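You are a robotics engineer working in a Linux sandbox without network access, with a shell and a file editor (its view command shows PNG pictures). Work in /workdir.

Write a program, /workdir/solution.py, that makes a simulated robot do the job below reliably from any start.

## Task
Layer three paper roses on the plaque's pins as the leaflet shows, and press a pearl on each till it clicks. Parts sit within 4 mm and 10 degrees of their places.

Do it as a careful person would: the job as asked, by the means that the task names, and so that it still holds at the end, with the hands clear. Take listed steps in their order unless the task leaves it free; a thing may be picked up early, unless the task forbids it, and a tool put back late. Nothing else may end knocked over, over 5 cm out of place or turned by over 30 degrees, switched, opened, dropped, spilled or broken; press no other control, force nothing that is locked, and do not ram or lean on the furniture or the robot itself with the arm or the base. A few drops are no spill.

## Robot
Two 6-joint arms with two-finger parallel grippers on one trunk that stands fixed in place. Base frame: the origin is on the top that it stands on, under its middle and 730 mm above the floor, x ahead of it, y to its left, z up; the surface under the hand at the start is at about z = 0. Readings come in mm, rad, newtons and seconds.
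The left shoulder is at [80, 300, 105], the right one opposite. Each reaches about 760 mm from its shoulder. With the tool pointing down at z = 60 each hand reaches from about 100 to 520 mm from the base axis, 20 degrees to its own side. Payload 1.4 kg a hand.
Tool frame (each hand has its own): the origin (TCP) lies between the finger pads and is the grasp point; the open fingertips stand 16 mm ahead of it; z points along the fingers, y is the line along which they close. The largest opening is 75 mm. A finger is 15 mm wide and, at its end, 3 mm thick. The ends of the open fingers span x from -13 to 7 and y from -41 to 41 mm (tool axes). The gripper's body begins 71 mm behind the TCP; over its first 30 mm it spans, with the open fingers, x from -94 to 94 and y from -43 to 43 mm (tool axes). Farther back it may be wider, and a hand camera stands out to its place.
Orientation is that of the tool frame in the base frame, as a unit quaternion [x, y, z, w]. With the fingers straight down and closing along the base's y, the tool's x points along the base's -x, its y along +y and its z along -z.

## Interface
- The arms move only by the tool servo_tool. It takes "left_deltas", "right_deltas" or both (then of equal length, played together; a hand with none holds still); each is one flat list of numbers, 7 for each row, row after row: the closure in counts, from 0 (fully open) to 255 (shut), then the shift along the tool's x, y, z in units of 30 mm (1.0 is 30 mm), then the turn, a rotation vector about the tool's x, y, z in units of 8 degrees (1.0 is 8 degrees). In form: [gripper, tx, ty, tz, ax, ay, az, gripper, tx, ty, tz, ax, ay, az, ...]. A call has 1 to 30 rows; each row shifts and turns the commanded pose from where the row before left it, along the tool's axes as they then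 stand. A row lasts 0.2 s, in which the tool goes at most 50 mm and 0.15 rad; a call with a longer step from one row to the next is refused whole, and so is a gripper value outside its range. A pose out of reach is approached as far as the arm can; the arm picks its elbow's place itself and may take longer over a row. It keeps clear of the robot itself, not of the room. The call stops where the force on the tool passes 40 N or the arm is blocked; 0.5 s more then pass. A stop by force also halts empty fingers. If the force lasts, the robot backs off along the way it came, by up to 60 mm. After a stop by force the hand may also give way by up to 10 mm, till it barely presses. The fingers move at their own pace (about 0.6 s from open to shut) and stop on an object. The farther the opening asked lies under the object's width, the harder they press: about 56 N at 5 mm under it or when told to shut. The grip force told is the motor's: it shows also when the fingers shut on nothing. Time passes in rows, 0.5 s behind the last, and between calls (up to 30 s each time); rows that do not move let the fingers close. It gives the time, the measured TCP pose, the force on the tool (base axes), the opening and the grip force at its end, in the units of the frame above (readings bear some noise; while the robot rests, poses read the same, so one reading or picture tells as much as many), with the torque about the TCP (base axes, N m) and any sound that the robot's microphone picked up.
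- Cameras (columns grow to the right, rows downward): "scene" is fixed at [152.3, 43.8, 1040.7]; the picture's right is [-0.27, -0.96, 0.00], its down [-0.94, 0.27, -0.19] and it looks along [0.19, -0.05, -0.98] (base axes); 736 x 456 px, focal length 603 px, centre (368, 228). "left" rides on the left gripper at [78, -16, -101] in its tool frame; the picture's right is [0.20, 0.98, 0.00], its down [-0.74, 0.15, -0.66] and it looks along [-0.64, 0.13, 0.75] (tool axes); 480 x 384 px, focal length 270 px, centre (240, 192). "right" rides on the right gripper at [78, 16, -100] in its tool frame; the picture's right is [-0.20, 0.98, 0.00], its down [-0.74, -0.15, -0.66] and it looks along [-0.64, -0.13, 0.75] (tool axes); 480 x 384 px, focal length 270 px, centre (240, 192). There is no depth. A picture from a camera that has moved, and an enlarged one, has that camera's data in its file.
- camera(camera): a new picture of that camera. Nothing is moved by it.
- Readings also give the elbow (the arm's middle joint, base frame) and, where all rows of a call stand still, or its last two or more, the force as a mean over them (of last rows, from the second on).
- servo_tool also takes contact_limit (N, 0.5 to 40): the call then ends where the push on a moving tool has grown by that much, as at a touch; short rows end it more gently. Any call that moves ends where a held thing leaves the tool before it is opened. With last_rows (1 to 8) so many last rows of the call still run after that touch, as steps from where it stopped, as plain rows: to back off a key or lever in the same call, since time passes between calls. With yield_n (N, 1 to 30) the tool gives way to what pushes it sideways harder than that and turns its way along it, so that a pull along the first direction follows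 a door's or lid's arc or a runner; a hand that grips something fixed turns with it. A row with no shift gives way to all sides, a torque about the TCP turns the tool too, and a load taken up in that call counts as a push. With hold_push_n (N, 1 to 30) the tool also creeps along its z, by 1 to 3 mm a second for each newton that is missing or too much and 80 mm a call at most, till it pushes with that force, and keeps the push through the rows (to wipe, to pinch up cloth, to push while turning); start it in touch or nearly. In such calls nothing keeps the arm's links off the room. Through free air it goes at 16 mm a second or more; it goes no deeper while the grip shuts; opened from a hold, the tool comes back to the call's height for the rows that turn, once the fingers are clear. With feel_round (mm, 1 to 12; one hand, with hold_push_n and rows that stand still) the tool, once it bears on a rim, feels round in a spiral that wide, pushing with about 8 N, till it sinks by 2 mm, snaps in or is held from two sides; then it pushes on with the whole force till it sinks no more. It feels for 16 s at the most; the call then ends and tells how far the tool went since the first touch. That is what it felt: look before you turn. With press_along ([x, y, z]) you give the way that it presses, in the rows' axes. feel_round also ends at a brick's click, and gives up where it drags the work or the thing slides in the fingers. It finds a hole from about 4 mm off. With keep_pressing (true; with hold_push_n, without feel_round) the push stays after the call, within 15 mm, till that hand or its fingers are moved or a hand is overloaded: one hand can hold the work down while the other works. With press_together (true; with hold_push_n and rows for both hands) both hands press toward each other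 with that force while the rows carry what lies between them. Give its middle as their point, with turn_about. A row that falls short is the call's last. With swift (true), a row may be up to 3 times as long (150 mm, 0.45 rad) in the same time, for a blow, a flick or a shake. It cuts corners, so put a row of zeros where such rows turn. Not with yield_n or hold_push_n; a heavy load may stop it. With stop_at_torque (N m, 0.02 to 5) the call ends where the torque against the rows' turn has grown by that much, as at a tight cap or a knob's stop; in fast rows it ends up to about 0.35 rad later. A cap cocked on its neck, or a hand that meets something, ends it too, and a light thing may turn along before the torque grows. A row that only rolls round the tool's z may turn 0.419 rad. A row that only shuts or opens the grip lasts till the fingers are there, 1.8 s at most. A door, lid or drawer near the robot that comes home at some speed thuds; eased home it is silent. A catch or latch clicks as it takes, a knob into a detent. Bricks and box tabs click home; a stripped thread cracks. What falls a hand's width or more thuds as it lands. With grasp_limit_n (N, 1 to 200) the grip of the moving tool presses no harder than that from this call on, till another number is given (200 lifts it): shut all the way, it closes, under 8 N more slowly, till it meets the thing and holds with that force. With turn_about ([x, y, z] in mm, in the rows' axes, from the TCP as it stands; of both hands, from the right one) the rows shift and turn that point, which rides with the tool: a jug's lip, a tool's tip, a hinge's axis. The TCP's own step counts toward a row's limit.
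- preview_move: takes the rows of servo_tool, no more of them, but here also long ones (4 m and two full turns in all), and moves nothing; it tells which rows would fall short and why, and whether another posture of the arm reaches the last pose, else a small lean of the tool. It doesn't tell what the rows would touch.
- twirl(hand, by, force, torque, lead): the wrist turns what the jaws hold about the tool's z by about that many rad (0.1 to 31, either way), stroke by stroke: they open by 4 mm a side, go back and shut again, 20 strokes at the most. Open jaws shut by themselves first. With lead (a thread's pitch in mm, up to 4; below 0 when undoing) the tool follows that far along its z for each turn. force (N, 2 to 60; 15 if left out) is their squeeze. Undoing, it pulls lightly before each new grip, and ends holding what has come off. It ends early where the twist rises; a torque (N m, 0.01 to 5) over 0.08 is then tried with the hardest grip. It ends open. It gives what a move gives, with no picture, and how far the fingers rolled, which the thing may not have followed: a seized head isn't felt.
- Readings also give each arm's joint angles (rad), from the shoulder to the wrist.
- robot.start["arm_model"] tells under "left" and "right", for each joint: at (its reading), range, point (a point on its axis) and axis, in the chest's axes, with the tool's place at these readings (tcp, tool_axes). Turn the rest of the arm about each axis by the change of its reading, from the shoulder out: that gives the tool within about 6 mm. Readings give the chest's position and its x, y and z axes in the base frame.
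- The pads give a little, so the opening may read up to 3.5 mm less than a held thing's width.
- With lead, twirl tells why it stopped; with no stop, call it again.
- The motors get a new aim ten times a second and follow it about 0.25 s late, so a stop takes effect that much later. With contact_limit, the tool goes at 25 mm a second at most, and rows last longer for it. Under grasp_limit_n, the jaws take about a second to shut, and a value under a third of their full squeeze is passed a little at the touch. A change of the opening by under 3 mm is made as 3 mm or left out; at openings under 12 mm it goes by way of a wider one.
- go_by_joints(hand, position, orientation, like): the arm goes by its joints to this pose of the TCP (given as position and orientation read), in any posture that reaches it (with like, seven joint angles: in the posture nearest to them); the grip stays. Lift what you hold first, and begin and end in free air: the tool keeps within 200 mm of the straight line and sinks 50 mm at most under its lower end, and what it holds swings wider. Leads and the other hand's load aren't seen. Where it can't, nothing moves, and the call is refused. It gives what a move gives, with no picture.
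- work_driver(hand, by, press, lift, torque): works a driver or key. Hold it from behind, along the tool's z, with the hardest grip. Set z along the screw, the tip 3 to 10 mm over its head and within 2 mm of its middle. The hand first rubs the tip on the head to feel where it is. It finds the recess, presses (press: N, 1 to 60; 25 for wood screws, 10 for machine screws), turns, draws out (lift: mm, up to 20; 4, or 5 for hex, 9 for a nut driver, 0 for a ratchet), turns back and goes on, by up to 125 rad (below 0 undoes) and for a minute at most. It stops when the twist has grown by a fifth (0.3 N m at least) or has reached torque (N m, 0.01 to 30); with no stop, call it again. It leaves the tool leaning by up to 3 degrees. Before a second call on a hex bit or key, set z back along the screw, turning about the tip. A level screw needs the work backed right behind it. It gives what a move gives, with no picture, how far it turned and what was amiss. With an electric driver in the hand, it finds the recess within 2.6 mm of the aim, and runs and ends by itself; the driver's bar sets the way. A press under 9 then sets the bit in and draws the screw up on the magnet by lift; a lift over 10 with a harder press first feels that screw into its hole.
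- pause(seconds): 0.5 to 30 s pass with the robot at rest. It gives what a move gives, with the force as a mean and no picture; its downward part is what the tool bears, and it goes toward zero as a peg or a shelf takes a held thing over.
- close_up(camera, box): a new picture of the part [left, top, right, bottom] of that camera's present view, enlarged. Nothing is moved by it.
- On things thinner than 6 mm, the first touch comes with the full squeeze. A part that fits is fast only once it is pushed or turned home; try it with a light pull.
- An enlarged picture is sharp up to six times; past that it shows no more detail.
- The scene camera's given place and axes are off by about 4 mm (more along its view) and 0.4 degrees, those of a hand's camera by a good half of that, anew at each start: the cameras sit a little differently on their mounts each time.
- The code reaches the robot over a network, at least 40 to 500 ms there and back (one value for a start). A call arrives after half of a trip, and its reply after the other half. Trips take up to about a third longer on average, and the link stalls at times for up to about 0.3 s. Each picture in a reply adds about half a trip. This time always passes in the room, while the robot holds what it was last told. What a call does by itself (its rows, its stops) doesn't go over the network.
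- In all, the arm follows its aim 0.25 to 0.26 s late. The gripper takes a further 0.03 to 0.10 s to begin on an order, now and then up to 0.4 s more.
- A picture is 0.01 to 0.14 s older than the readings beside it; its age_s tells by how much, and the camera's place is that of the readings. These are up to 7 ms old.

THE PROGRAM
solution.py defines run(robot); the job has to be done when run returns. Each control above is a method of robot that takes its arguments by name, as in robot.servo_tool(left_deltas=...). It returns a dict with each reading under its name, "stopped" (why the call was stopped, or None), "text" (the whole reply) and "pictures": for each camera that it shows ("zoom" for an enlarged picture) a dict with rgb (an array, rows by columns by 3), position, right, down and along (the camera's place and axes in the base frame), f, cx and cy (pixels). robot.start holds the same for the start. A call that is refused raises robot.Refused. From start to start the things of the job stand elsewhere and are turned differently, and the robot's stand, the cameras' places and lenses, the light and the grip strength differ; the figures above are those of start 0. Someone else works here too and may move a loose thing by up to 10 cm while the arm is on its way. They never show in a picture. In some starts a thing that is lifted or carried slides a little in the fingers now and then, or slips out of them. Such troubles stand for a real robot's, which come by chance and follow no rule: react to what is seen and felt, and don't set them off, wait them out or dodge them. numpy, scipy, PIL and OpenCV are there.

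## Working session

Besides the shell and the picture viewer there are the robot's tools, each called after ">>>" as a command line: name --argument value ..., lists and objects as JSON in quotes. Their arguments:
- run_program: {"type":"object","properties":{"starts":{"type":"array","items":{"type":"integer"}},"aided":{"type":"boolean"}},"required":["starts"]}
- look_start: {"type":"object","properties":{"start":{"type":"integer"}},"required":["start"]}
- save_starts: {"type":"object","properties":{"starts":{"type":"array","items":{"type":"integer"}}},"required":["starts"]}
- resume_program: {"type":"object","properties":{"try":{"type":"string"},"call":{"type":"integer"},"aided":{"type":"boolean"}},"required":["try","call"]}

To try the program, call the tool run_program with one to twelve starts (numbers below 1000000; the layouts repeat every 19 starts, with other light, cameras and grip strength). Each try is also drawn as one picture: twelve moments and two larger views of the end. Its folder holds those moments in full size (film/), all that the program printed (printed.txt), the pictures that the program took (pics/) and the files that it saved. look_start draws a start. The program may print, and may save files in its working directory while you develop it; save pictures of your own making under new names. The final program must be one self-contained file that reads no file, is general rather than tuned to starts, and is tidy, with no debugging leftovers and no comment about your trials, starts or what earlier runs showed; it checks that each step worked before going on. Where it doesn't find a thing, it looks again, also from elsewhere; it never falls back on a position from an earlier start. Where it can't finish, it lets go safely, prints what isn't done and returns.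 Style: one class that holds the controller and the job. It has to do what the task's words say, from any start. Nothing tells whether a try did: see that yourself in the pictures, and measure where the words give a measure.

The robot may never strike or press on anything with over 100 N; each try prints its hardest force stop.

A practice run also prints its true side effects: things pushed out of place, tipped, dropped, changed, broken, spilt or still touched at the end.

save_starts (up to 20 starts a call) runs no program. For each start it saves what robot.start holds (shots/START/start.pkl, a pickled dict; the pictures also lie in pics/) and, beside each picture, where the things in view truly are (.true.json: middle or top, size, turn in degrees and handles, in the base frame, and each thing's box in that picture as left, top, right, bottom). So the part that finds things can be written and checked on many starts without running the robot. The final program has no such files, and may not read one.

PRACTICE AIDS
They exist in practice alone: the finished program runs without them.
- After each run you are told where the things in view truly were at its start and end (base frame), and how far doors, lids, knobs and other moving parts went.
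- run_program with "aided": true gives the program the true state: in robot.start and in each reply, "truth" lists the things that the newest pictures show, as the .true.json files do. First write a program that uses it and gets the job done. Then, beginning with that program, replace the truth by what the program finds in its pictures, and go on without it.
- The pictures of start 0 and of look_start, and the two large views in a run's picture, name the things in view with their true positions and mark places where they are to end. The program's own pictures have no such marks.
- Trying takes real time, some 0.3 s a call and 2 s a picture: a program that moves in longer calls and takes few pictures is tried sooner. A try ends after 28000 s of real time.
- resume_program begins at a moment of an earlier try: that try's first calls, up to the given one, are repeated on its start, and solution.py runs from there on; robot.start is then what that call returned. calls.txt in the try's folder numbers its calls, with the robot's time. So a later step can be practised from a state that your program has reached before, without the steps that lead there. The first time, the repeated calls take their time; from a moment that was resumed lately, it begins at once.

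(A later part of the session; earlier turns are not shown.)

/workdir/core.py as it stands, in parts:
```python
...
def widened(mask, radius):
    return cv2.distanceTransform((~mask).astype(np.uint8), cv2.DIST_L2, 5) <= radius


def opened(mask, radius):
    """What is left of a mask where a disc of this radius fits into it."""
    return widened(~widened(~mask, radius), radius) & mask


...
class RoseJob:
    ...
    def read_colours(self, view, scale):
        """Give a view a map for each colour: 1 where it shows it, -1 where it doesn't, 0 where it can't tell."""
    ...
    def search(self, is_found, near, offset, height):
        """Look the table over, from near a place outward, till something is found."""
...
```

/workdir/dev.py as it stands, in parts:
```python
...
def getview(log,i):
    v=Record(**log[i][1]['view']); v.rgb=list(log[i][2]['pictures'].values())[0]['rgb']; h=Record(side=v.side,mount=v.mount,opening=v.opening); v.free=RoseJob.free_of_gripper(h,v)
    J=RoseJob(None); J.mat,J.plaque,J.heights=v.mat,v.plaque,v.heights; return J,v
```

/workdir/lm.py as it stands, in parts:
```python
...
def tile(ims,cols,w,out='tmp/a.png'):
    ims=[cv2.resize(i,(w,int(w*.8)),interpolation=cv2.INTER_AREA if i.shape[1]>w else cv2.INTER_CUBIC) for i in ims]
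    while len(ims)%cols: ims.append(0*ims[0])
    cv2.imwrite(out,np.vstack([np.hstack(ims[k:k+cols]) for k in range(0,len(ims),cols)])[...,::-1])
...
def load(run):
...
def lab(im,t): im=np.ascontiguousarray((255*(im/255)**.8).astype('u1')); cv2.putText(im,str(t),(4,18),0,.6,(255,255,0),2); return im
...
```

```bash
cd /workdir; cat dev.py; cat t74.py; cat rp.py; cat rep.sh; sed -n 1,400p runs/027_start109/out.txt | cut -c1-200 | grep -n -i -E "yellow|trouble" | head -120
```

```text
import sys,pickle,time,traceback; sys.path.insert(0,'/workdir')
from core import *
np.set_printoptions(precision=2,suppress=True,linewidth=220)
def pack(r):
    r=dict(r); r['pictures']={k:dict(v,rgb=None,jpg=cv2.imencode('.jpg',np.asarray(v['rgb'])[...,::-1],[cv2.IMWRITE_JPEG_QUALITY,97,cv2.IMWRITE_JPEG_SAMPLING_FACTOR,cv2.IMWRITE_JPEG_SAMPLING_FACTOR_444])[1].tobytes()) for k,v in (r.get('pictures') or {}).items()}; return r
def unjpg(b): return np.ascontiguousarray(cv2.imdecode(np.frombuffer(b,np.uint8),1)[...,::-1])
class Spy:
    def __init__(s,robot): s.r=robot; s.start=robot.start; s.Refused=robot.Refused; s.log=[('start',{},robot.start)]; s.out=open('out.txt','w',buffering=1); s.clock=0; s.tag=None; s.budget=400; s.f=open('log.stream','wb'); s.done=0
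    def __getattr__(s,n):
        def f(**k):
            if len(s.log)>s.budget: raise KeyboardInterrupt('budget')
            s.save()
            try: r=getattr(s.r,n)(**k)
            except s.Refused as e: s.p('   !! refused',n,e); raise
            s.log.append((n,dict(k,tag=s.tag),pack(r))); s.clock=r.get('clock',s.clock)
            extra=[l for l in r['text'].split('\n') if not l.startswith(('clock','left_','right_','chest','left joints allow','right joints allow'))]
            if n not in('camera','close_up') and (r['stopped'] or extra): s.p('   !!',n,r['stopped'],extra)
            return r
        return f
    def p(s,*a): print(f'[{len(s.log)-1:3d} {s.clock:5.0f}]',*[round(float(x),2) if isinstance(x,(float,np.floating)) else x for x in a],file=s.out)
    def save(s):
        while s.done<len(s.log): pickle.dump(s.log[s.done],s.f); s.log[s.done]=None; s.done+=1
        s.f.flush()
rad=np.radians
def bearing(H,p): return np.arctan2(p[1]-H.points[0,1],p[0]-H.points[0,0])
def held(R,tip,off=(0,0,TIP)): return frame(R,np.asarray(tip,float)-R@off)
def desc(p): return f"{p.kind} {p.colour} {p.centre.round(1)} tilt {np.degrees(np.arccos(p.axis[2])):.0f} az {np.degrees(np.arctan2(p.axis[1],p.axis[0])):.0f} n{len(p.sightings)} q{np.round(getattr(p,'quality',0),2)}"
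def pdesc(J,pl):
    R=pl.pose[:3,:3]; return f"{pl.hand.side} head {np.degrees(np.arctan2(-R[0,1],R[1,1])):.0f} (bear {np.degrees(J.bearing(pl.hand,pl.part.centre)):.0f} r {J.distance(pl.hand,pl.part.centre):.0f}) lean {np.degrees(pl.lean):.0f} end {None if pl.end is None else round(np.degrees(pl.end))} crowd {J.crowding(pl.pose[None],pl.part)[0]:.1f}"

class Dev(RoseJob):
    def stash(s,v,**k):
        s.robot.log[-1][1]['view']={**{a:b for a,b in vars(v).items() if a not in('free','maps','on_grid','rgb','slopes','bright')},'grid':len(getattr(v,'on_grid',())),'mat':s.mat,'plaque':s.plaque,'heights':list(s.heights),**k}; v.call=len(s.robot.log)-1
    def look(s,h):
        v=super().look(h); s.stash(v,tool=s.tool(h),mount=h.mount,opening=h.opening); return v
    def enlarge(s,h,v,p,r):
        z=super().enlarge(h,v,p,r); s.stash(z,point=p,tool=s.tool(h),mount=h.mount,opening=h.opening,why=sys._getframe(1).f_code.co_name,load=h.load and h.load.part.kind); return z
    def name_blob(s,close,kinds,colour,centre):
        old=list(s.parts); super().name_blob(close,kinds,colour,centre); new=[p for p in s.parts if not any(p is q for q in old)]
        s.robot.p('   unnamed',kinds,colour,centre.round()) if not new else s.robot.p('   found',desc(new[0]),'REPLACES' if len(old)==len(s.parts) else '')
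    def trouble(s,e): s.robot.p('TROUBLE',repr(e),[f.name for f in traceback.extract_tb(e.__traceback__)][2:])
    def add(s,kind,index):
        s.robot.p('=====',kind,index); s.robot.tag=(kind,index); return super().add(kind,index)
    def plan(s,*a):
        t=time.process_time(); pl=super().plan(*a); s.robot.p('plan',desc(pl.part),'|',pdesc(s,pl),f'{time.process_time()-t:.1f}s'); return pl
    def inspect(s,h,p):
        r=super().inspect(h,p); s.robot.p('  inspect',r,desc(p)); return r
    def grip(s,pl):
        super().grip(pl)
    def set_grip(s,h,o,rows=1,**k):
        a=s.tool(h); super().set_grip(h,o,rows,**k)
        if k: s.robot.p('  grip opening',h.opening,'tipz',carry(a,(0,0,TIP))[2],'moved',s.tool(h)[:3,3]-a[:3,3])
    def put_down(s,pl):
        s.robot.p('  put_down'); super().put_down(pl); s.robot.p('  put at',s.last_seen[pl.part.kind,pl.part.colour])
    def centre_on(s,pl,base,middle):
        n=len(s.robot.log); r=super().centre_on(pl,base,middle); s.robot.p('  centred',len(s.robot.log)-n,'calls; aim',np.array(middle),'at',carry(inverse(s.tool(pl.hand)),r),'moved',(r-base)[:2],'clarity',pl.clarity); return r
    def held_info(s,pl,before,rise,push):
        s.robot.p('  hold',pl.base,'rise',rise,'push',push,'clarity',pl.clarity)
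    def slide(s,pl,v):
        try: return super().slide(pl,v)
        finally: s.robot.p('  check',getattr(pl,'slid',None),'base-pin',carry(s.tool(pl.hand),pl.base)-s.pin(pl.index),'axis',np.degrees((s.tool(pl.hand)[:3,:3]@pl.axis)[:2]),'open',pl.hand.opening)
    def line_up(s,h,point,index,offset,gap,tol):
        n=len(s.robot.log); super().line_up(h,point,index,offset,gap,tol); s.robot.p('  lined',len(s.robot.log)-n,'calls',carry(s.tool(h),point)-s.pin(index),'plaque',s.plaque*[1,1,57.3])
    def sink(s,h,point,height):
        n=len(s.robot.log); super().sink(h,point,height); s.robot.p('  sunk',len(s.robot.log)-n,'calls',carry(s.tool(h),point)[2]-height,'r',s.distance(h,s.tool(h)[:3,3]))
    def bear_down(s,h,most,thru):
        a=s.tool(h)[:3,3]; super().bear_down(h,most,thru); s.robot.p('  bore',most,s.tool(h)[:3,3]-a,'clicked',s.has_clicked)
    def track_plaque(s,v):
        a=s.plaque; r=super().track_plaque(v)
        if not r or np.linalg.norm((s.plaque-a)*[1,1,100])>1: s.robot.p('   plaque',r,(s.plaque-a)*[1,1,57.3],v.plaque_fit)
        return r
    def is_on_pin(s,*a):
        r=super().is_on_pin(*a); s.robot.p('  seated',r,getattr(s,'seat_info',''),getattr(s,'seat_ring','') if a[0]=='leaf' else ''); return r
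def getview(log,i):
    v=Record(**log[i][1]['view']); v.rgb=list(log[i][2]['pictures'].values())[0]['rgb']; h=Record(side=v.side,mount=v.mount,opening=v.opening); v.free=RoseJob.free_of_gripper(h,v)
    J=RoseJob(None); J.mat,J.plaque,J.heights=v.mat,v.plaque,v.heights; return J,v
from rp import *
log=load(sys.argv[1]); ims=[]
for i in map(int,sys.argv[3:]):
    n,k,r=log[i]
    if not r['pictures']: continue
    J,v=getview(log,i); sc=getattr(v,'scale',1.3); J.read_colours(v,sc)
    ims+= [lab(v.rgb,i), np.dstack([127+127*v.maps[sys.argv[2]]]*3).astype('u1')]
tile(ims,6,210)
from dev import *
from lm import *
class Replay:
    class Refused(Exception): pass
    def __init__(s,log): s.log=log; s.i=0; s.start=log[0][2]; s.tag=None
    def __getattr__(s,n):
        def f(**k):
            s.i+=1
            assert s.log[s.i][0]==n,(s.i,n,s.log[s.i][0])
            return s.log[s.i][2]
        return f
for d in runs/$1_start*; do echo "== $d $(tail -1 $d/out.txt | cut -c1-60)"; grep -h 'TROUBLE\|!!\|END\|seated False' $d/out.txt | grep -v "heard: snap" | sed 's/RuntimeError//; s/np.float64//; s/; the commanded pose.*//' | cut -c1-${2:-150} | head -${3:-8}; done
7:[ 51    95]    found large yellow [173.5 248.   11.5] tilt 34 az 79 n1 q[0.99 0.95 0.08 0.  ] 
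9:[ 57   104]    found small yellow [ 515.9 -108.6   16. ] tilt 0 az -0 n1 q[0.99 0.96 0.   0.  ] 
13:[ 71   132]    found medium yellow [ 259.1 -225.2   16. ] tilt 0 az 0 n1 q[0.99 0.97 0.   0.  ] 
65:[267   406] plan large yellow [173.5 248.   11.5] tilt 34 az 79 n1 q[0.99 0.95 0.08 0.  ] | right head 70 (bear 76 r 572) lean 32 end 40 crowd 1.1 2.8s
66:[271   416]   inspect False large yellow [174.2 248.5   7. ] tilt 0 az -0 n1 q[0.99 0.98 0.   0.  ]
67:[271   416] plan large yellow [174.2 248.5   7. ] tilt 0 az -0 n1 q[0.99 0.98 0.   0.  ] | left head -0 (bear -21 r 122) lean -28 end -22 crowd 0.0 2.0s
68:[278   438]   inspect False large yellow [173.8 248.1  11.3] tilt 32 az 81 n1 q[0.99 0.95 0.04 0.  ]
69:[278   438] plan large yellow [173.8 248.1  11.3] tilt 32 az 81 n1 q[0.99 0.95 0.04 0.  ] | right head 70 (bear 76 r 572) lean 32 end 40 crowd 1.6 3.1s
70:[285   462]    unnamed ['small'] yellow [177. 233.   7.]
71:[286   462]   inspect False large yellow [174.3 248.6   7. ] tilt 0 az 0 n1 q[0.98 0.98 0.   0.  ]
72:[286   462] plan large yellow [174.3 248.6   7. ] tilt 0 az 0 n1 q[0.98 0.98 0.   0.  ] | left head -0 (bear -21 r 123) lean -28 end -22 crowd 0.0 1.9s
73:[293   484]   inspect False large yellow [173.9 247.7  11.4] tilt 33 az 82 n1 q[0.99 0.96 0.05 0.  ]
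74:[293   484] plan large yellow [173.9 247.7  11.4] tilt 33 az 82 n1 q[0.99 0.96 0.05 0.  ] | right head 70 (bear 76 r 572) lean 32 end 40 crowd 1.8 2.8s
75:[300   506]    found medium yellow [172.1 244.9   9.3] tilt 17 az -88 n1 q[0.54 0.97 0.25 0.  ] 
76:[301   506]   inspect False large yellow [174.  248.5   7. ] tilt 0 az -0 n1 q[0.2  0.93 0.01 0.  ]
77:[308   527]    unnamed ['medium'] yellow [175. 266.   7.]
78:[311   530]    found medium yellow [174.1 251.8  10.3] tilt 32 az 110 n1 q[0.42 1.   0.21 0.  ] REPLACES
81:[362   635]    found large yellow [172.7 248.1  10.2] tilt 21 az 85 n1 q[0.45 0.86 0.07 0.  ] 
82:[362   635] plan large yellow [172.7 248.1  10.2] tilt 21 az 85 n1 q[0.45 0.86 0.07 0.  ] | left head -0 (bear -22 r 121) lean -32 end -28 crowd 0.0 3.1s
83:[366   646]   inspect False large yellow [173.3 247.   11.8] tilt 37 az 73 n1 q[0.43 0.93 0.09 0.  ]
84:[366   646] plan large yellow [173.3 247.   11.8] tilt 37 az 73 n1 q[0.43 0.93 0.09 0.  ] | right head 70 (bear 76 r 571) lean 32 end 40 crowd 1.4 2.7s
86:[374   670]   inspect False large yellow [174.  248.4   7. ] tilt 0 az -180 n1 q[0.59 0.96 0.   0.  ]
87:[374   670] plan large yellow [174.  248.4   7. ] tilt 0 az -180 n1 q[0.59 0.96 0.   0.  ] | left head -0 (bear -21 r 122) lean -28 end -22 crowd 0.0 1.8s
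88:[382   693]    found small yellow [184. 243.   7.] tilt 0 az 180 n1 q[0.58 0.99 0.2  0.  ] 
89:[382   693]   inspect False large yellow [173.7 247.7   7. ] tilt 0 az 180 n1 q[0.4  0.85 0.   0.  ]
```

```bash
cd /workdir; python t74.py 027_start109 yellow 51 270 271 277 278 286 293 301 362 366 374 382; sed -n 60,110p runs/027_start109/out.txt | cut -c1-200
```

```text
[255   393]   lined 23 calls [0.61 0.64 3.3 ] plaque [319.91  -9.64  -0.01]
[260   399]   sunk 5 calls -4.23 r 472.28
[262   399]   check [ 0.02 -0.06] base-pin [ 0.19 -0.16 -9.72] axis [0.99 1.75] open 45.2
[267   406]   seated True (-1.0, np.float64(2.9334871393000066)) 
[267   406] ===== large 1
[267   406] plan large yellow [173.5 248.   11.5] tilt 34 az 79 n1 q[0.99 0.95 0.08 0.  ] | right head 70 (bear 76 r 572) lean 32 end 40 crowd 1.1 2.8s
[271   416]   inspect False large yellow [174.2 248.5   7. ] tilt 0 az -0 n1 q[0.99 0.98 0.   0.  ]
[271   416] plan large yellow [174.2 248.5   7. ] tilt 0 az -0 n1 q[0.99 0.98 0.   0.  ] | left head -0 (bear -21 r 122) lean -28 end -22 crowd 0.0 2.0s
[278   438]   inspect False large yellow [173.8 248.1  11.3] tilt 32 az 81 n1 q[0.99 0.95 0.04 0.  ]
[278   438] plan large yellow [173.8 248.1  11.3] tilt 32 az 81 n1 q[0.99 0.95 0.04 0.  ] | right head 70 (bear 76 r 572) lean 32 end 40 crowd 1.6 3.1s
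[285   462]    unnamed ['small'] yellow [177. 233.   7.]
[286   462]   inspect False large yellow [174.3 248.6   7. ] tilt 0 az 0 n1 q[0.98 0.98 0.   0.  ]
[286   462] plan large yellow [174.3 248.6   7. ] tilt 0 az 0 n1 q[0.98 0.98 0.   0.  ] | left head -0 (bear -21 r 123) lean -28 end -22 crowd 0.0 1.9s
[293   484]   inspect False large yellow [173.9 247.7  11.4] tilt 33 az 82 n1 q[0.99 0.96 0.05 0.  ]
[293   484] plan large yellow [173.9 247.7  11.4] tilt 33 az 82 n1 q[0.99 0.96 0.05 0.  ] | right head 70 (bear 76 r 572) lean 32 end 40 crowd 1.8 2.8s
[300   506]    found medium yellow [172.1 244.9   9.3] tilt 17 az -88 n1 q[0.54 0.97 0.25 0.  ] 
[301   506]   inspect False large yellow [174.  248.5   7. ] tilt 0 az -0 n1 q[0.2  0.93 0.01 0.  ]
[308   527]    unnamed ['medium'] yellow [175. 266.   7.]
[311   530]    found medium yellow [174.1 251.8  10.3] tilt 32 az 110 n1 q[0.42 1.   0.21 0.  ] REPLACES
[345   596]    found large pink [ 490.5 -467.7   11.8] tilt 36 az 64 n1 q[0.99 0.92 0.14 0.  ] 
[352   610]   seated False (-5.25, np.float64(2.5933107577523447)) 
[362   635]    found large yellow [172.7 248.1  10.2] tilt 21 az 85 n1 q[0.45 0.86 0.07 0.  ] 
[362   635] plan large yellow [172.7 248.1  10.2] tilt 21 az 85 n1 q[0.45 0.86 0.07 0.  ] | left head -0 (bear -22 r 121) lean -32 end -28 crowd 0.0 3.1s
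[366   646]   inspect False large yellow [173.3 247.   11.8] tilt 37 az 73 n1 q[0.43 0.93 0.09 0.  ]
[366   646] plan large yellow [173.3 247.   11.8] tilt 37 az 73 n1 q[0.43 0.93 0.09 0.  ] | right head 70 (bear 76 r 571) lean 32 end 40 crowd 1.4 2.7s
[373   670]    unnamed ['pearl'] white [215. 241.   7.]
[374   670]   inspect False large yellow [174.  248.4   7. ] tilt 0 az -180 n1 q[0.59 0.96 0.   0.  ]
[374   670] plan large yellow [174.  248.4   7. ] tilt 0 az -180 n1 q[0.59 0.96 0.   0.  ] | left head -0 (bear -21 r 122) lean -28 end -22 crowd 0.0 1.8s
[382   693]    found small yellow [184. 243.   7.] tilt 0 az 180 n1 q[0.58 0.99 0.2  0.  ] 
[382   693]   inspect False large yellow [173.7 247.7   7. ] tilt 0 az 180 n1 q[0.4  0.85 0.   0.  ]
[423   781]    found large pink [ 489.9 -467.4   11.5] tilt 33 az 74 n1 q[1.   0.89 0.11 0.  ] 
[432   804]   seated False (-5.25, np.float64(2.6707497136992635)) 
[478   900]   seated False (-5.25, np.float64(2.730730390902754)) 
[518   985]    found large pink [ 490.1 -467.7   11.3] tilt 31 az 69 n1 q[0.99 0.9  0.1  0.  ] 
[525  1000]   seated False (-5.25, np.float64(2.527776157362067)) 
[525  1000] ===== large 2
[525  1000] plan large teal [467.4 164.1  16. ] tilt 0 az -180 n1 q[0.98 0.97 0.   0.  ] | left head -20 (bear -18 r 427) lean 16 end None crowd 0.0 0.5s
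[532  1018]   inspect True large teal [467.6 164.1  16. ] tilt 0 az 180 n2 q[0.99 0.98 0.   0.  ]
[536  1024]   centred 2 calls; aim [ 4.91  0.05 19.57] at [ 4.45 -0.19 20.13] moved [0.07 0.23] clarity 2.24
[537  1028]   grip opening 46.4 tipz 14.17 moved [ 0.05 -0.28  0.29]
[539  1028]   hold [ 3.62  0.87 19.46] rise 0.87 push 0.72 clarity 2.44
[542  1035]   check [-0.07 -0.1 ] base-pin [ 1.32  1.11 10.52] axis [-0.63 -0.25] open 46.4
[556  1050]   lined 13 calls [-0.1  -0.36  4.73] plaque [319.79  -9.92   0.09]
[561  1057]   sunk 5 calls -0.41 r 461.33
[563  1057]   check [-0.16  0.4 ] base-pin [-0.53  0.49 -6.01] axis [ 1.05 -1.36] open 46.4
[568  1064]   seated True (0.5, np.float64(2.7515251294576832)) 
[568  1064] ===== medium 0
[568  1064] plan medium pink [337.3 162.2  16. ] tilt 0 az -180 n1 q[1.   0.99 0.   0.  ] | left head -30 (bear -25 r 307) lean 0 end None crowd 0.0 0.3s
[572  1071]   inspect True medium pink [337.1 162.1  16. ] tilt 0 az -180 n2 q[0.99 0.99 0.   0.  ]
[588  1090]   centred 14 calls; aim [ 0.5   0.46 20.  ] at [ 0.44 -0.22 20.03] moved [ 0.04 -0.15] clarity 3.09
[589  1094]   grip opening 34.8 tipz 13.03 moved [-0.29 -0.32  0.29]
```

View /workdir/tmp/a.png

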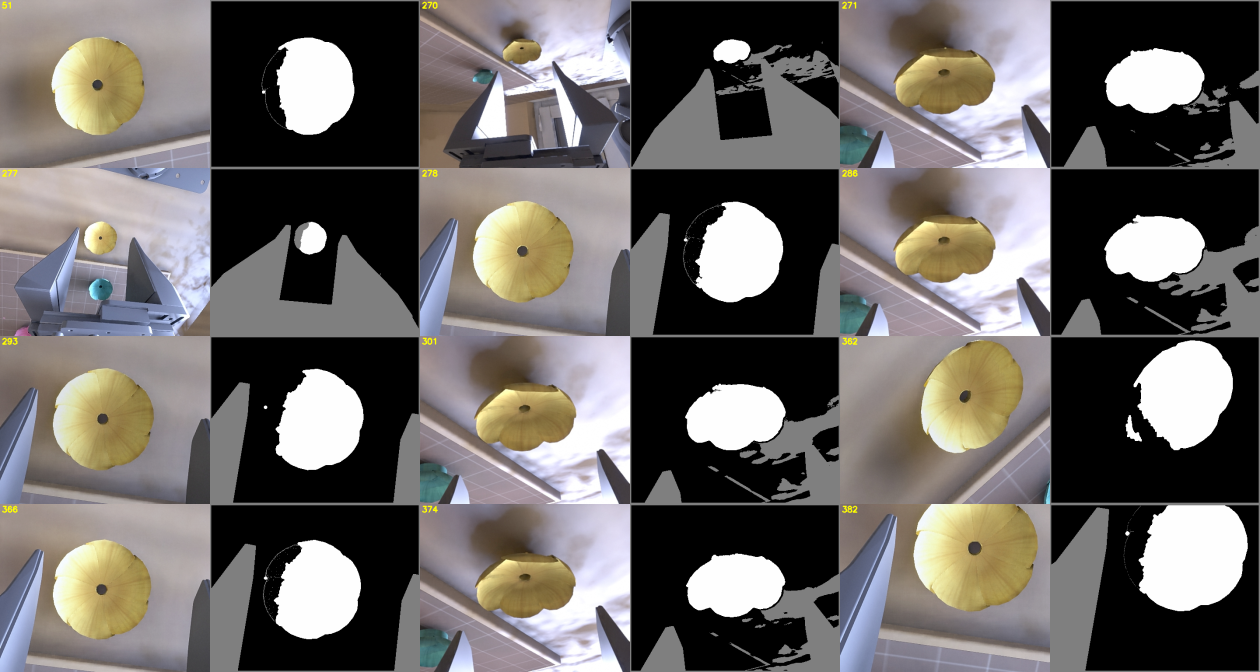

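```bash
cd /workdir; cat > t88.py <<'E'
from rp import *
log=load(sys.argv[1]); ims=[]
for i in map(int,sys.argv[2:]):
    J,v=getview(log,i)
    level = np.log((cv2.GaussianBlur(v.rgb.astype(np.float32), (0, 0), 0.8) + 4) / (v.mat_colour + 4))
    red, blue, light = level[..., 0] - level[..., 1], level[..., 2] - level[..., 1], level.mean(2)
    r=190
    print(i,v.mat_colour.round())
    for nm,a in (('red',red),('blue',blue),('light',light)): print('  ',nm,a[r,20:400:14])
    ims+=[lab(v.rgb,i),cv2.applyColorMap(np.clip(-blue*300,0,255).astype('u1'),cv2.COLORMAP_JET)[...,::-1]]
tile(ims,6,210)
E
python t88.py 027_start109 51 278 362 271; cat t57.py; cat t59.py; cat t72.py; cat t79.py
```

```text
51 [90. 83. 89.]
   red [ 0.03  0.03  0.05  0.08  0.1   0.1   0.09 -0.08 -0.11 -0.11 -0.05  0.    0.06  0.08 -0.05 -0.04  0.11  0.11  0.07  0.05  0.06  0.08  0.04 -0.02 -0.04 -0.03 -0.02 -0.03]
   blue [-0.14 -0.18 -0.23 -0.28 -0.34 -0.38 -0.39 -0.12 -0.11 -0.3  -0.49 -0.62 -0.65 -0.67  0.06  0.   -0.68 -0.75 -0.73 -0.76 -0.8  -0.82 -0.32 -0.05 -0.06 -0.05 -0.03 -0.04]
   light [-0.01 -0.09 -0.12 -0.09 -0.11 -0.08 -0.06  0.86  1.    0.93  0.81  0.65  0.48  0.39 -0.71 -0.65  0.16  0.05  0.13  0.21  0.18  0.14 -0.28  0.38  0.4   0.42  0.43  0.44]
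278 [98. 91. 95.]
   red [-0.15 -0.16 -0.19 -0.15 -0.15  0.09  0.1   0.09 -0.1  -0.1  -0.09 -0.02  0.04  0.07  0.11  0.04  0.05  0.13  0.15  0.14  0.1   0.08  0.07  0.1  -0.03 -0.01 -0.01 -0.01]
   blue [ 0.23  0.24  0.25  0.17  0.16 -0.24 -0.33 -0.47 -0.05 -0.22 -0.36 -0.49 -0.59 -0.63 -0.63 -0.05 -0.31 -0.65 -0.68 -0.74 -0.73 -0.74 -0.78 -0.84 -0.02 -0.01 -0.03 -0.04]
   light [-0.17 -0.08  0.1   0.7   0.65 -0.05 -0.12 -0.14  0.94  0.89  0.83  0.71  0.55  0.42  0.32 -0.67 -0.5   0.14  0.09  0.06  0.1   0.1   0.05  0.    0.35  0.38  0.42  0.44]
362 [85. 76. 82.]
   red [-0.02 -0.03 -0.03 -0.04 -0.04 -0.03 -0.    0.02  0.02  0.06  0.06  0.07 -0.12 -0.13 -0.12 -0.09 -0.05  0.01  0.02  0.02  0.02  0.06  0.05  0.04  0.01  0.02  0.04 -0.05]
   blue [-0.11 -0.12 -0.12 -0.12 -0.13 -0.16 -0.18 -0.21 -0.27 -0.31 -0.39 -0.47 -0.1  -0.2  -0.41 -0.46 -0.57 -0.62 -0.64 -0.65 -0.66 -0.75 -0.77 -0.75 -0.69 -0.71 -0.53 -0.02]
   light [ 0.39  0.36  0.34  0.36  0.34  0.32  0.29  0.2   0.1   0.03 -0.04 -0.12  1.01  0.99  0.88  0.87  0.74  0.62  0.58  0.54  0.5   0.29  0.28  0.32  0.44  0.35  0.12  0.33]
271 [105.  89.  93.]
   red [-0.03 -0.   -0.    0.   -0.12 -0.13 -0.14 -0.13 -0.07 -0.06 -0.03  0.02  0.03  0.05  0.06  0.07  0.06  0.08  0.09  0.07  0.07  0.03  0.04  0.05 -0.15 -0.16 -0.15 -0.16]
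   blue [-0.08 -0.11 -0.12 -0.12  0.1   0.12  0.14  0.11 -0.48 -0.55 -0.6  -0.65 -0.66 -0.67 -0.68 -0.67 -0.72 -0.74 -0.75 -0.74 -0.74 -0.73 -0.7  -0.7   0.07  0.07  0.08  0.04]
   light [ 0.16 -0.21 -0.22 -0.28 -0.15  0.16  0.31  0.38  0.72  0.45  0.26  0.05 -0.03 -0.18 -0.21 -0.23 -0.29 -0.36 -0.38 -0.33 -0.34 -0.26 -0.28 -0.33  0.88  0.88  0.88  0.9 ]
from ld import *
t=time.time()
for d in layers():
    if len(sys.argv)>1 and not d['state'].startswith(tuple(sys.argv[1:])): continue
    v=d['view']; J=d['J']; J.read_colours(v,v.scale)
    m=cv2.erode((v.maps[d['colour']]>0).astype('u1'),np.ones((3,3))); ys,xs=np.nonzero(m); k=np.hypot(*(np.c_[xs,ys]-project(v,d['centre'])).T)<WIDTHS[d['kind']]/2*v.scale*1.3
    c=on_level(v,(xs[k].mean(),ys[k].mean()),16); c=on_level(v,(xs[k].mean(),ys[k].mean()),J.ground(c)+7)
    p=Record(kind=d['kind'],colour=d['colour'],centre=c,axis=UP,sightings=[v]); J.fit_part(p); ok=J.is_borne_out(p,v)
    W=WIDTHS[p.kind]
    print(d['run'][9:],d['i'],d['state'],'|',desc(p),ok,'rel',np.round([(f[0]-p.score)/W for f in p.fits],1),'hub',J.hub_edges(p.kind,v,p.fits[-2][1][None],-UP[None]).round(2),'d',(p.centre-d['centre']).round(1))
print(time.time()-t)
import sys,importlib.util
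from dev import *
from lm import *
import core
spec=importlib.util.spec_from_file_location('old','tmp/old/core.py'); old=importlib.util.module_from_spec(spec); spec.loader.exec_module(old)
for run in sys.argv[1:]:
    L=load(run)
    for i in range(len(L)):
        if L[i][0]=='close_up':
            V=L[i][1]['view']
            if (V['why']=='inspect' and L[i][1]['tag'][0]=='pearl') or (V['why']=='observe' and V['scale']>5.5):
                J,v=getview(L,i); J.read_colours(v,v.scale)
                if (v.maps['white']>0).mean()<0.002 and V['why']=='observe': continue
                O=old.RoseJob(None); O.mat,O.plaque,O.heights=J.mat,J.plaque,J.heights
                res=[]
                for K in (J,O):
                    t=time.time(); p=Record(kind='pearl',colour='white',centre=v.point,axis=UP,sightings=[v]); K.fit_part(p); ok=K.is_borne_out(p,v); res.append((ok,p,time.time()-t))
                a,b=res
                diff=a[0]!=b[0] or (a[0] and (np.linalg.norm(a[1].centre-b[1].centre)>0.8 or a[1].axis@b[1].axis<0.97))
                print(run,i,V['why'],*(('DIFF',a[0],desc(a[1]),'| old',b[0],desc(b[1])) if diff else ('same',a[0],round(a[2],2),round(b[2],2))))
from rp import *
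import importlib.util
src=open('tmp/src021/d_hole.py').read()
ns=dict(globals()); exec('class Old:\n'+src,ns); old=ns['Old']()
rows=[]
for d in sorted(glob.glob('runs/019_*')):
    L=load(d[5:])
    for c,e in enumerate(L):
        w=e[1].get('view')
        if w and w.get('why') in('measure_hold','slide') and w['load']:
            J,v=getview(L,c); base=v.point-HUB*UP
            a,ca=old.find_mark(v,w['load'],base,UP,3.5); b,cb=J.find_mark(v,w['load'],base,UP)
            rows.append((d[5:],c,w['why'],w['load'],(a-project(v,base))/v.scale,(b-project(v,base))/v.scale,ca,cb))
print(len(rows),'clarity old/new',np.percentile([r[6] for r in rows if r[3]!='pearl'],[0,2,10,50]),np.percentile([r[7] for r in rows if r[3]!='pearl'],[0,2,10,50]),np.percentile([r[7] for r in rows if r[3]=='pearl'],[0,2,10,50]))
dd=np.array([r[5]-r[4] for r in rows]); print(np.median(dd,0),np.percentile(abs(dd),[50,90,99],axis=0))
for r in rows:
    if np.linalg.norm(r[5]-r[4])>.3 or r[7]<1.5: print(*r[:6],round(r[6],2),round(r[7],2))
from rp import *
import core
def go(prof):
  core.PROFILES['leaf']=prof; res=[]; flip=[]
  for run in ('022_start6','022_start8','022_start10','022_start12','022_start13','022_start14','022_start901'):
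    log=LOG[run]
    for i,(n,k,r) in log:
            J,v=getview(dict(log),i); J.read_colours(v,v.scale)
            p=Record(kind='leaf',colour='green',centre=v.point,axis=UP,sightings=[v]); J.fit_part(p); ok=J.is_borne_out(p,v)
            tilt=np.degrees(np.arccos(p.axis[2]))
            if tilt==0:
                base=p.centre-7*UP; px,cl=J.find_mark(v,'leaf',base,UP); b=on_level(v,px,base[2]); to=unit((v.pose[:3,3]-base)[:2])
                res.append([(base-b)[:2]@to,np.linalg.norm(base-b),p.quality[1],p.quality[2]])
            else: flip.append((round(tilt),round(float(p.quality[1]),2)))
  res=np.array(res); print(prof,len(res),res.mean(0),res.std(0),flip)
LOG={}
for run in ('022_start6','022_start8','022_start10','022_start12','022_start13','022_start14','022_start901'):
    LOG[run]=[(i,e) for i,e in enumerate(load(run)) if e[0]=='close_up' and e[1]['view']['why']=='inspect' and e[1]['tag'][0]=='leaf'][:22]
for prof in (((12,0),(12,4.5),(29.5,8)),((12,0),(12,4.5),(28,12.5)),((12,0),(12,4.5),(23,7.5),(28,12.5)),((12,0),(12,4.5),(27.5,11.5))): go(prof)
```

View /workdir/tmp/a.png

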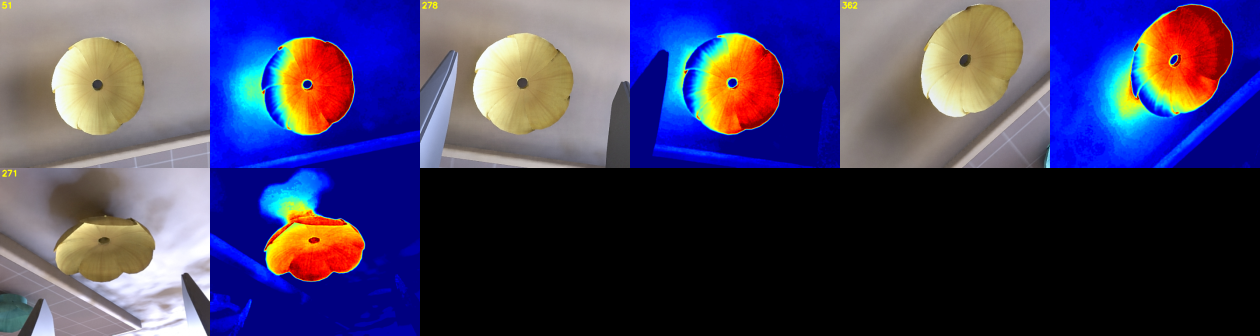

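```bash
cd /workdir; grep -h -E "found (leaf|large|medium|small)|inspect .* (leaf|large|medium|small)" runs/02[3-7]_start*/out.txt | wc -l; grep -E "found (leaf|large|medium|small)|inspect .* (leaf|large|medium|small)" runs/02[3-7]_start*/out.txt | grep -v "start9[0-9][0-9]" | grep -v "tilt 0 " | grep -v start109 | cut -c6-170; echo; grep -E "found (leaf|large|medium|small)|inspect .* (leaf|large|medium|small)" runs/02[3-7]_start*/out.txt | grep -v "start9[0-9][0-9]" | grep "tilt 0 " | python -c "
import sys,re
for l in sys.stdin:
    q=[float(x) for x in re.search(r'q\[(.*?)\]',l).group(1).split()]
    if q[1]<0.92 or q[0]<0.8: print(l[5:150].rstrip())
"; cat ld.py
```

```text
1051
024_start16/out.txt:[255   345]   inspect False large yellow [466.5 360.7  29.8] tilt 128 az -176 n1 q[1. 0. 0. 0.]
024_start18/out.txt:[ 32    68]    found leaf green [450.4 379.1  12.2] tilt 27 az 95 n1 q[1.   0.98 0.   0.  ] 
024_start18/out.txt:[ 47    92]    found large yellow [222.8 320.2  11.5] tilt 38 az -174 n1 q[0.99 0.98 0.   0.  ] 
024_start18/out.txt:[ 50    98]    found medium yellow [219.5  59.9   8.9] tilt 9 az -179 n1 q[1.   0.98 0.   0.  ] 
024_start18/out.txt:[185   331]   inspect True leaf green [450.9 378.7  12.2] tilt 28 az 95 n2 q[1.   0.98 0.02 0.  ]
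024_start18/out.txt:[289   496]   inspect True large yellow [222.5 320.4  11.5] tilt 39 az -173 n2 q[0.99 0.98 0.   0.  ]
024_start18/out.txt:[422   691]   inspect True medium yellow [219.3  60.3   9.2] tilt 8 az -173 n2 q[0.99 0.98 0.   0.  ]
024_start25/out.txt:[ 31    60]    found leaf green [166.7 474.2  18.1] tilt 11 az 91 n1 q[0.84 0.98 0.07 0.  ] 
024_start6/out.txt:[295   547]    found leaf green [198.9 219.1  30. ] tilt 176 az 106 n1 q[0.94 0.95 0.   0.  ] 
025_start1/out.txt:[ 50   100]    found large yellow [171.3 176.9   7.6] tilt 4 az -58 n1 q[0.99 0.98 0.01 0.  ] 
027_start100/out.txt:[ 47    79]    found large yellow [244.1 354.5  20.6] tilt 38 az 100 n1 q[0.94 0.91 0.06 0.  ] 
027_start100/out.txt:[ 50    84]    found medium teal [200.  278.1  11.9] tilt 56 az -129 n1 q[1.   0.94 0.03 0.  ] 
027_start100/out.txt:[ 88   144]   inspect False leaf green [487.3 298.2  36.6] tilt 101 az 152 n1 q[0.92 0.   0.   0.  ]
027_start100/out.txt:[254   350]    found large yellow [246.7 352.7  16.7] tilt 4 az 82 n1 q[0.44 0.96 0.11 0.  ] REPLACES
027_start100/out.txt:[450   604]   inspect False medium teal [201.  273.9  10.8] tilt 42 az 166 n1 q[0.99 0.97 0.01 0.  ]
027_start100/out.txt:[457   624]   inspect True medium teal [200.5 272.7  10.9] tilt 48 az 166 n2 q[0.99 0.87 0.   0.  ]
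027_start102/out.txt:[ 55    97]    found medium yellow [222.2  55.9  10.8] tilt 46 az -175 n1 q[1.   0.98 0.01 0.  ] 
027_start102/out.txt:[177   265]   inspect False leaf green [ 452.2 -215.7   36.5] tilt 89 az 85 n1 q[0.98 0.   0.   0.  ]
027_start102/out.txt:[475   681]   inspect True medium yellow [222.3  55.9  10.8] tilt 47 az -175 n2 q[1.   0.98 0.   0.  ]
027_start103/out.txt:[ 33    59]    found medium teal [335.4 500.3   8.6] tilt 12 az 85 n1 q[0.99 0.98 0.   0.  ] 
027_start103/out.txt:[546   731]   inspect True medium teal [335.9 500.7   8.7] tilt 14 az 103 n2 q[0.98 0.97 0.   0.  ]
027_start104/out.txt:[ 41    78]    found large yellow [308.9 338.   13.3] tilt 45 az 92 n1 q[0.41 0.94 0.18 0.  ] 
027_start104/out.txt:[258   408]   inspect True large yellow [309.1 336.3  12.8] tilt 38 az 89 n2 q[1.   0.96 0.   0.  ]
027_start105/out.txt:[341   486]   inspect True large teal [540.5  90.3  16.4] tilt 3 az -173 n2 q[0.99 0.96 0.   0.  ]
027_start106/out.txt:[ 42    64]    found small yellow [539.2 252.5   9.7] tilt 60 az -0 n1 q[0.99 0.99 0.   0.  ] 
027_start106/out.txt:[ 49    76]    found medium yellow [199.9 214.7  10.8] tilt 31 az -166 n1 q[1.   0.98 0.06 0.  ] 
027_start106/out.txt:[394   486]   inspect True medium yellow [200.1 213.8  10.5] tilt 37 az -180 n2 q[1.   0.96 0.   0.  ]
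027_start106/out.txt:[589   746]   inspect True small yellow [539.1 252.7   9.8] tilt 56 az -2 n2 q[0.98 0.86 0.   0.  ]
027_start106/out.txt:[607   779]   inspect False small yellow [340.4 294.7  18.9] tilt 60 az -10 n2 q[0.98 0.99 0.   0.  ]
027_start106/out.txt:[611   784]   inspect True small yellow [340.4 294.8  18.8] tilt 61 az -11 n3 q[0.98 0.98 0.   0.  ]
027_start107/out.txt:[ 35    64]    found leaf green [407.3 300.8  11.4] tilt 27 az 96 n1 q[1.   0.98 0.02 0.  ] 
027_start107/out.txt:[ 40    69]    found small pink [523.5  13.5  18.8] tilt 76 az -32 n1 q[0.99 0.95 0.   0.  ] 
027_start107/out.txt:[ 58   104]    found leaf green [197.4 -72.6  11.6] tilt 13 az -109 n1 q[0.99 0.97 0.03 0.  ] 
027_start107/out.txt:[114   169]   inspect False leaf green [198.8 -72.2  11.2] tilt 26 az -180 n2 q[0.99 0.98 0.04 0.  ]
027_start107/out.txt:[118   178]   inspect True leaf green [198.1 -71.9  11.6] tilt 23 az -176 n3 q[1.   0.96 0.02 0.  ]
027_start107/out.txt:[173   259]   inspect True leaf green [407.7 300.7  11.4] tilt 26 az 94 n2 q[1.   0.98 0.03 0.  ]

024_start16/out.txt:[252   345]    found large yellow [430.4 299.1  16. ] tilt 0 az 0 n1 q[0.72 0.99 0.02 0.  ]
027_start100/out.txt:[255   350]   inspect False large yellow [245.8 352.9  16. ] tilt 0 az 0 n1 q[0.05 0.74 0.11 0.  ]
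027_start100/out.txt:[476   658]   inspect True medium teal [249.4 194.   16. ] tilt 0 az -180 n2 q[0.99 0.88 0.   0.  ]
027_start102/out.txt:[ 66   118]    found leaf green [ 447.8 -210.7   16. ] tilt 0 az 180 n1 q[0.79 0.97 0.03 0.  ]
027_start104/out.txt:[ 55   102]    found medium teal [257.9 141.2  16. ] tilt 0 az 0 n1 q[0.99 0.88 0.   0.  ]
027_start105/out.txt:[ 51    88]    found large yellow [194.8 202.2   7. ] tilt 0 az 0 n1 q[0.66 0.96 0.   0.  ]
027_start105/out.txt:[533   762]    found medium teal [264.2  95.4  16. ] tilt 0 az 0 n1 q[0.98 0.84 0.   0.  ]
027_start109/out.txt:[301   506]   inspect False large yellow [174.  248.5   7. ] tilt 0 az -0 n1 q[0.2  0.93 0.01 0.  ]
027_start109/out.txt:[374   670]   inspect False large yellow [174.  248.4   7. ] tilt 0 az -180 n1 q[0.59 0.96 0.   0.  ]
027_start109/out.txt:[382   693]    found small yellow [184. 243.   7.] tilt 0 az 180 n1 q[0.58 0.99 0.2  0.  ]
027_start109/out.txt:[382   693]   inspect False large yellow [173.7 247.7   7. ] tilt 0 az 180 n1 q[0.4  0.85 0.   0.  ]
027_start109/out.txt:[615  1125]   inspect True medium teal [245.7 259.4  16. ] tilt 0 az 0 n2 q[0.99 0.89 0.   0.  ]
from rp import *
def layers():
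    data=pickle.load(open('tmp/layers.pkl','rb'))
    for d in data:
        v=d['view']; v.rgb=cv2.imdecode(v.jpg,1); h=Record(side=v.side,mount=v.mount,opening=v.opening); v.free=RoseJob.free_of_gripper(h,v)
        J=RoseJob(None); J.mat,J.plaque,J.heights=v.mat,v.plaque,v.heights; d['J']=J
        yield d
```

```bash
cd /workdir; cat > t89.py <<'E'
from rp import *
CASES=[('027_start100',47,'yellow'),('027_start100',254,'yellow'),('027_start100',476,'teal'),('027_start104',41,'yellow'),('027_start104',55,'teal'),('027_start105',51,'yellow'),('027_start105',533,'teal'),('027_start109',615,'teal'),('027_start102',66,'green'),('024_start16',252,'yellow'),('027_start109',51,'yellow'),('027_start109',362,'yellow')]
ims=[];L={}
for run,i,c in CASES:
    if run not in L: L[run]=load(run)
    J,v=getview(L[run],i); J.read_colours(v,v.scale)
    ims+= [lab(v.rgb,f'{run[9:]}:{i}'), np.dstack([127+127*v.maps[c]]*3).astype('u1')]
tile(ims,6,240)
E
python t89.py
```

```text
(no output)
```

View /workdir/tmp/a.png

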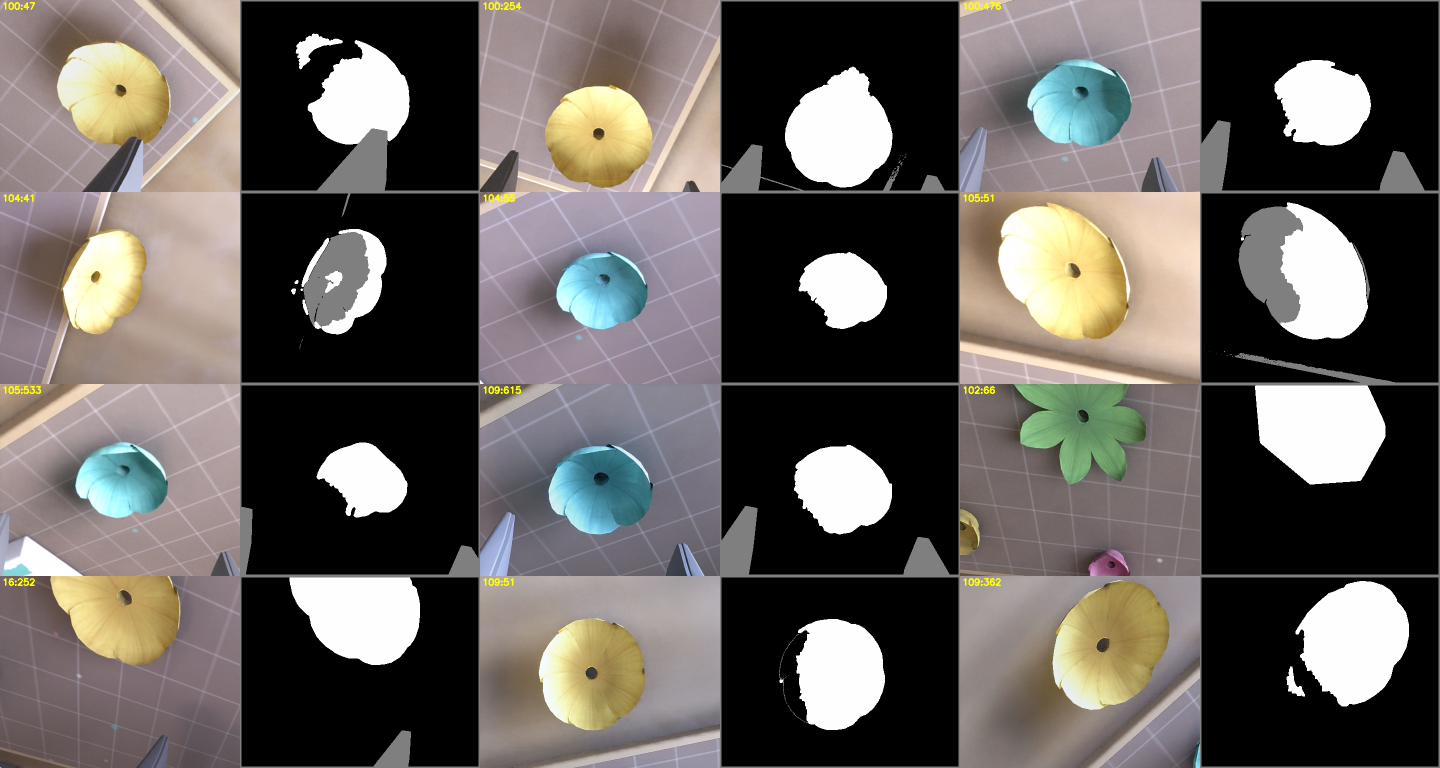

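```bash
cd /workdir; cat > t90.py <<'E'
from rp import *
CASES=[('027_start100',47,'yellow'),('027_start100',476,'teal'),('027_start104',41,'yellow'),('027_start104',55,'teal'),('027_start105',51,'yellow'),('027_start105',533,'teal'),('027_start109',615,'teal'),('027_start109',51,'yellow'),('027_start109',362,'yellow')]
L={}
for run,i,c in CASES:
    if run not in L: L[run]=load(run)
    J,v=getview(L[run],i); J.read_colours(v,v.scale)
    level = np.log((cv2.GaussianBlur(v.rgb.astype(np.float32), (0, 0), 0.8) + 4) / (v.mat_colour + 4))
    red, blue, light = level[..., 0] - level[..., 1], level[..., 2] - level[..., 1], level.mean(2)
    m=v.maps[c]>0
    ring=widened(m,8*v.scale)&~widened(m,5*v.scale)&(v.free>0)
    near=widened(m,12*v.scale)&~widened(m,.5*v.scale)&(v.rgb[...,1]>(np.median(v.rgb[ring][:,1])*1.25))&(v.free>0)
    near=opened(near,v.scale)
    print(run,i,c,'mat',v.mat_colour.round(),'part',np.median(v.rgb[m],0),'ring',np.median(v.rgb[ring],0),np.median(red[ring]).round(2),np.median(blue[ring]).round(2),np.median(light[ring]).round(2))
    if near.sum(): print('    sheen rgb',np.percentile(v.rgb[near],[5,50,95],axis=0).ravel(),'red',np.percentile(red[near],[5,50,95]),'blue',np.percentile(blue[near],[5,50,95]),'light',np.percentile(light[near],[5,50,95]))
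E
python t90.py
```

```text
027_start100 47 yellow mat [129. 110. 113.] part [222. 193. 106.] ring [150. 132. 133.] -0.03 -0.02 0.16
    sheen rgb [219. 194. 168. 234. 236. 209. 238. 239. 233.] red [-0.17 -0.16 -0.04] blue [-0.23 -0.14 -0.04] light [0.48 0.64 0.68]
027_start100 476 teal mat [134. 116. 118.] part [ 74. 151. 166.] ring [139. 126. 132.] -0.04 0.03 0.08
    sheen rgb [164. 225. 231. 192. 248. 249. 212. 251. 253.] red [-0.49 -0.38 -0.29] blue [-0.01 -0.01  0.01] light [0.44 0.61 0.64]
027_start104 41 yellow mat [93. 78. 82.] part [213. 181. 101.] ring [168. 144. 131.] -0.01 -0.15 0.54
    sheen rgb [253. 253. 188. 255. 255. 211. 255. 255. 249.] red [-0.16 -0.16 -0.16] blue [-0.34 -0.23 -0.07] light [0.98 1.01 1.07]
027_start104 55 teal mat [129. 113. 129.] part [ 79. 158. 188.] ring [131. 120. 139.] -0.04 0.01 0.05
    sheen rgb [163.   227.25 239.   193.   255.   254.   214.   255.   255.  ] red [-0.51 -0.4  -0.3 ] blue [-0.13 -0.13 -0.09] light [0.45 0.62 0.65]
027_start105 51 yellow mat [157. 133. 136.] part [253. 219. 118.] ring [198. 168. 140.] -0.0 -0.18 0.16
    sheen rgb [253. 253. 185. 255. 255. 222. 255. 255. 255.] red [-0.17 -0.16 -0.16] blue [-0.33 -0.16 -0.02] light [0.47 0.53 0.58]
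027_start105 533 teal mat [136. 116. 113.] part [ 87. 167. 177.] ring [144. 128. 130.] -0.05 0.03 0.1
    sheen rgb [166.4 221.  223.4 208.  255.  254.  230.  255.  255. ] red [-0.46 -0.35 -0.26] blue [0.02 0.02 0.03] light [0.46 0.66 0.69]
027_start109 615 teal mat [83. 77. 83.] part [ 40. 101. 118.] ring [ 93.  90. 102.] -0.07 0.05 0.15
    sheen rgb [140.6 198.  209.6 181.  233.  238.  206.  237.  245. ] red [-0.52 -0.32 -0.21] blue [-0.06 -0.05 -0.01] light [0.67 0.94 0.99]
027_start109 51 yellow mat [90. 83. 89.] part [159. 137.  70.] ring [137. 129. 128.] -0.02 -0.08 0.4
    sheen rgb [241. 247. 188. 243. 250. 224. 247. 252. 254.] red [-0.11 -0.11 -0.09] blue [-0.34 -0.18 -0.06] light [0.91 0.97 1.02]
027_start109 362 yellow mat [85. 76. 82.] part [154. 131.  63.] ring [121. 109. 105.] -0.04 -0.07 0.31
    sheen rgb [226. 232. 176. 229. 235. 208. 233. 238. 239.] red [-0.14 -0.14 -0.11] blue [-0.35 -0.2  -0.07] light [0.92 0.99 1.03]
```

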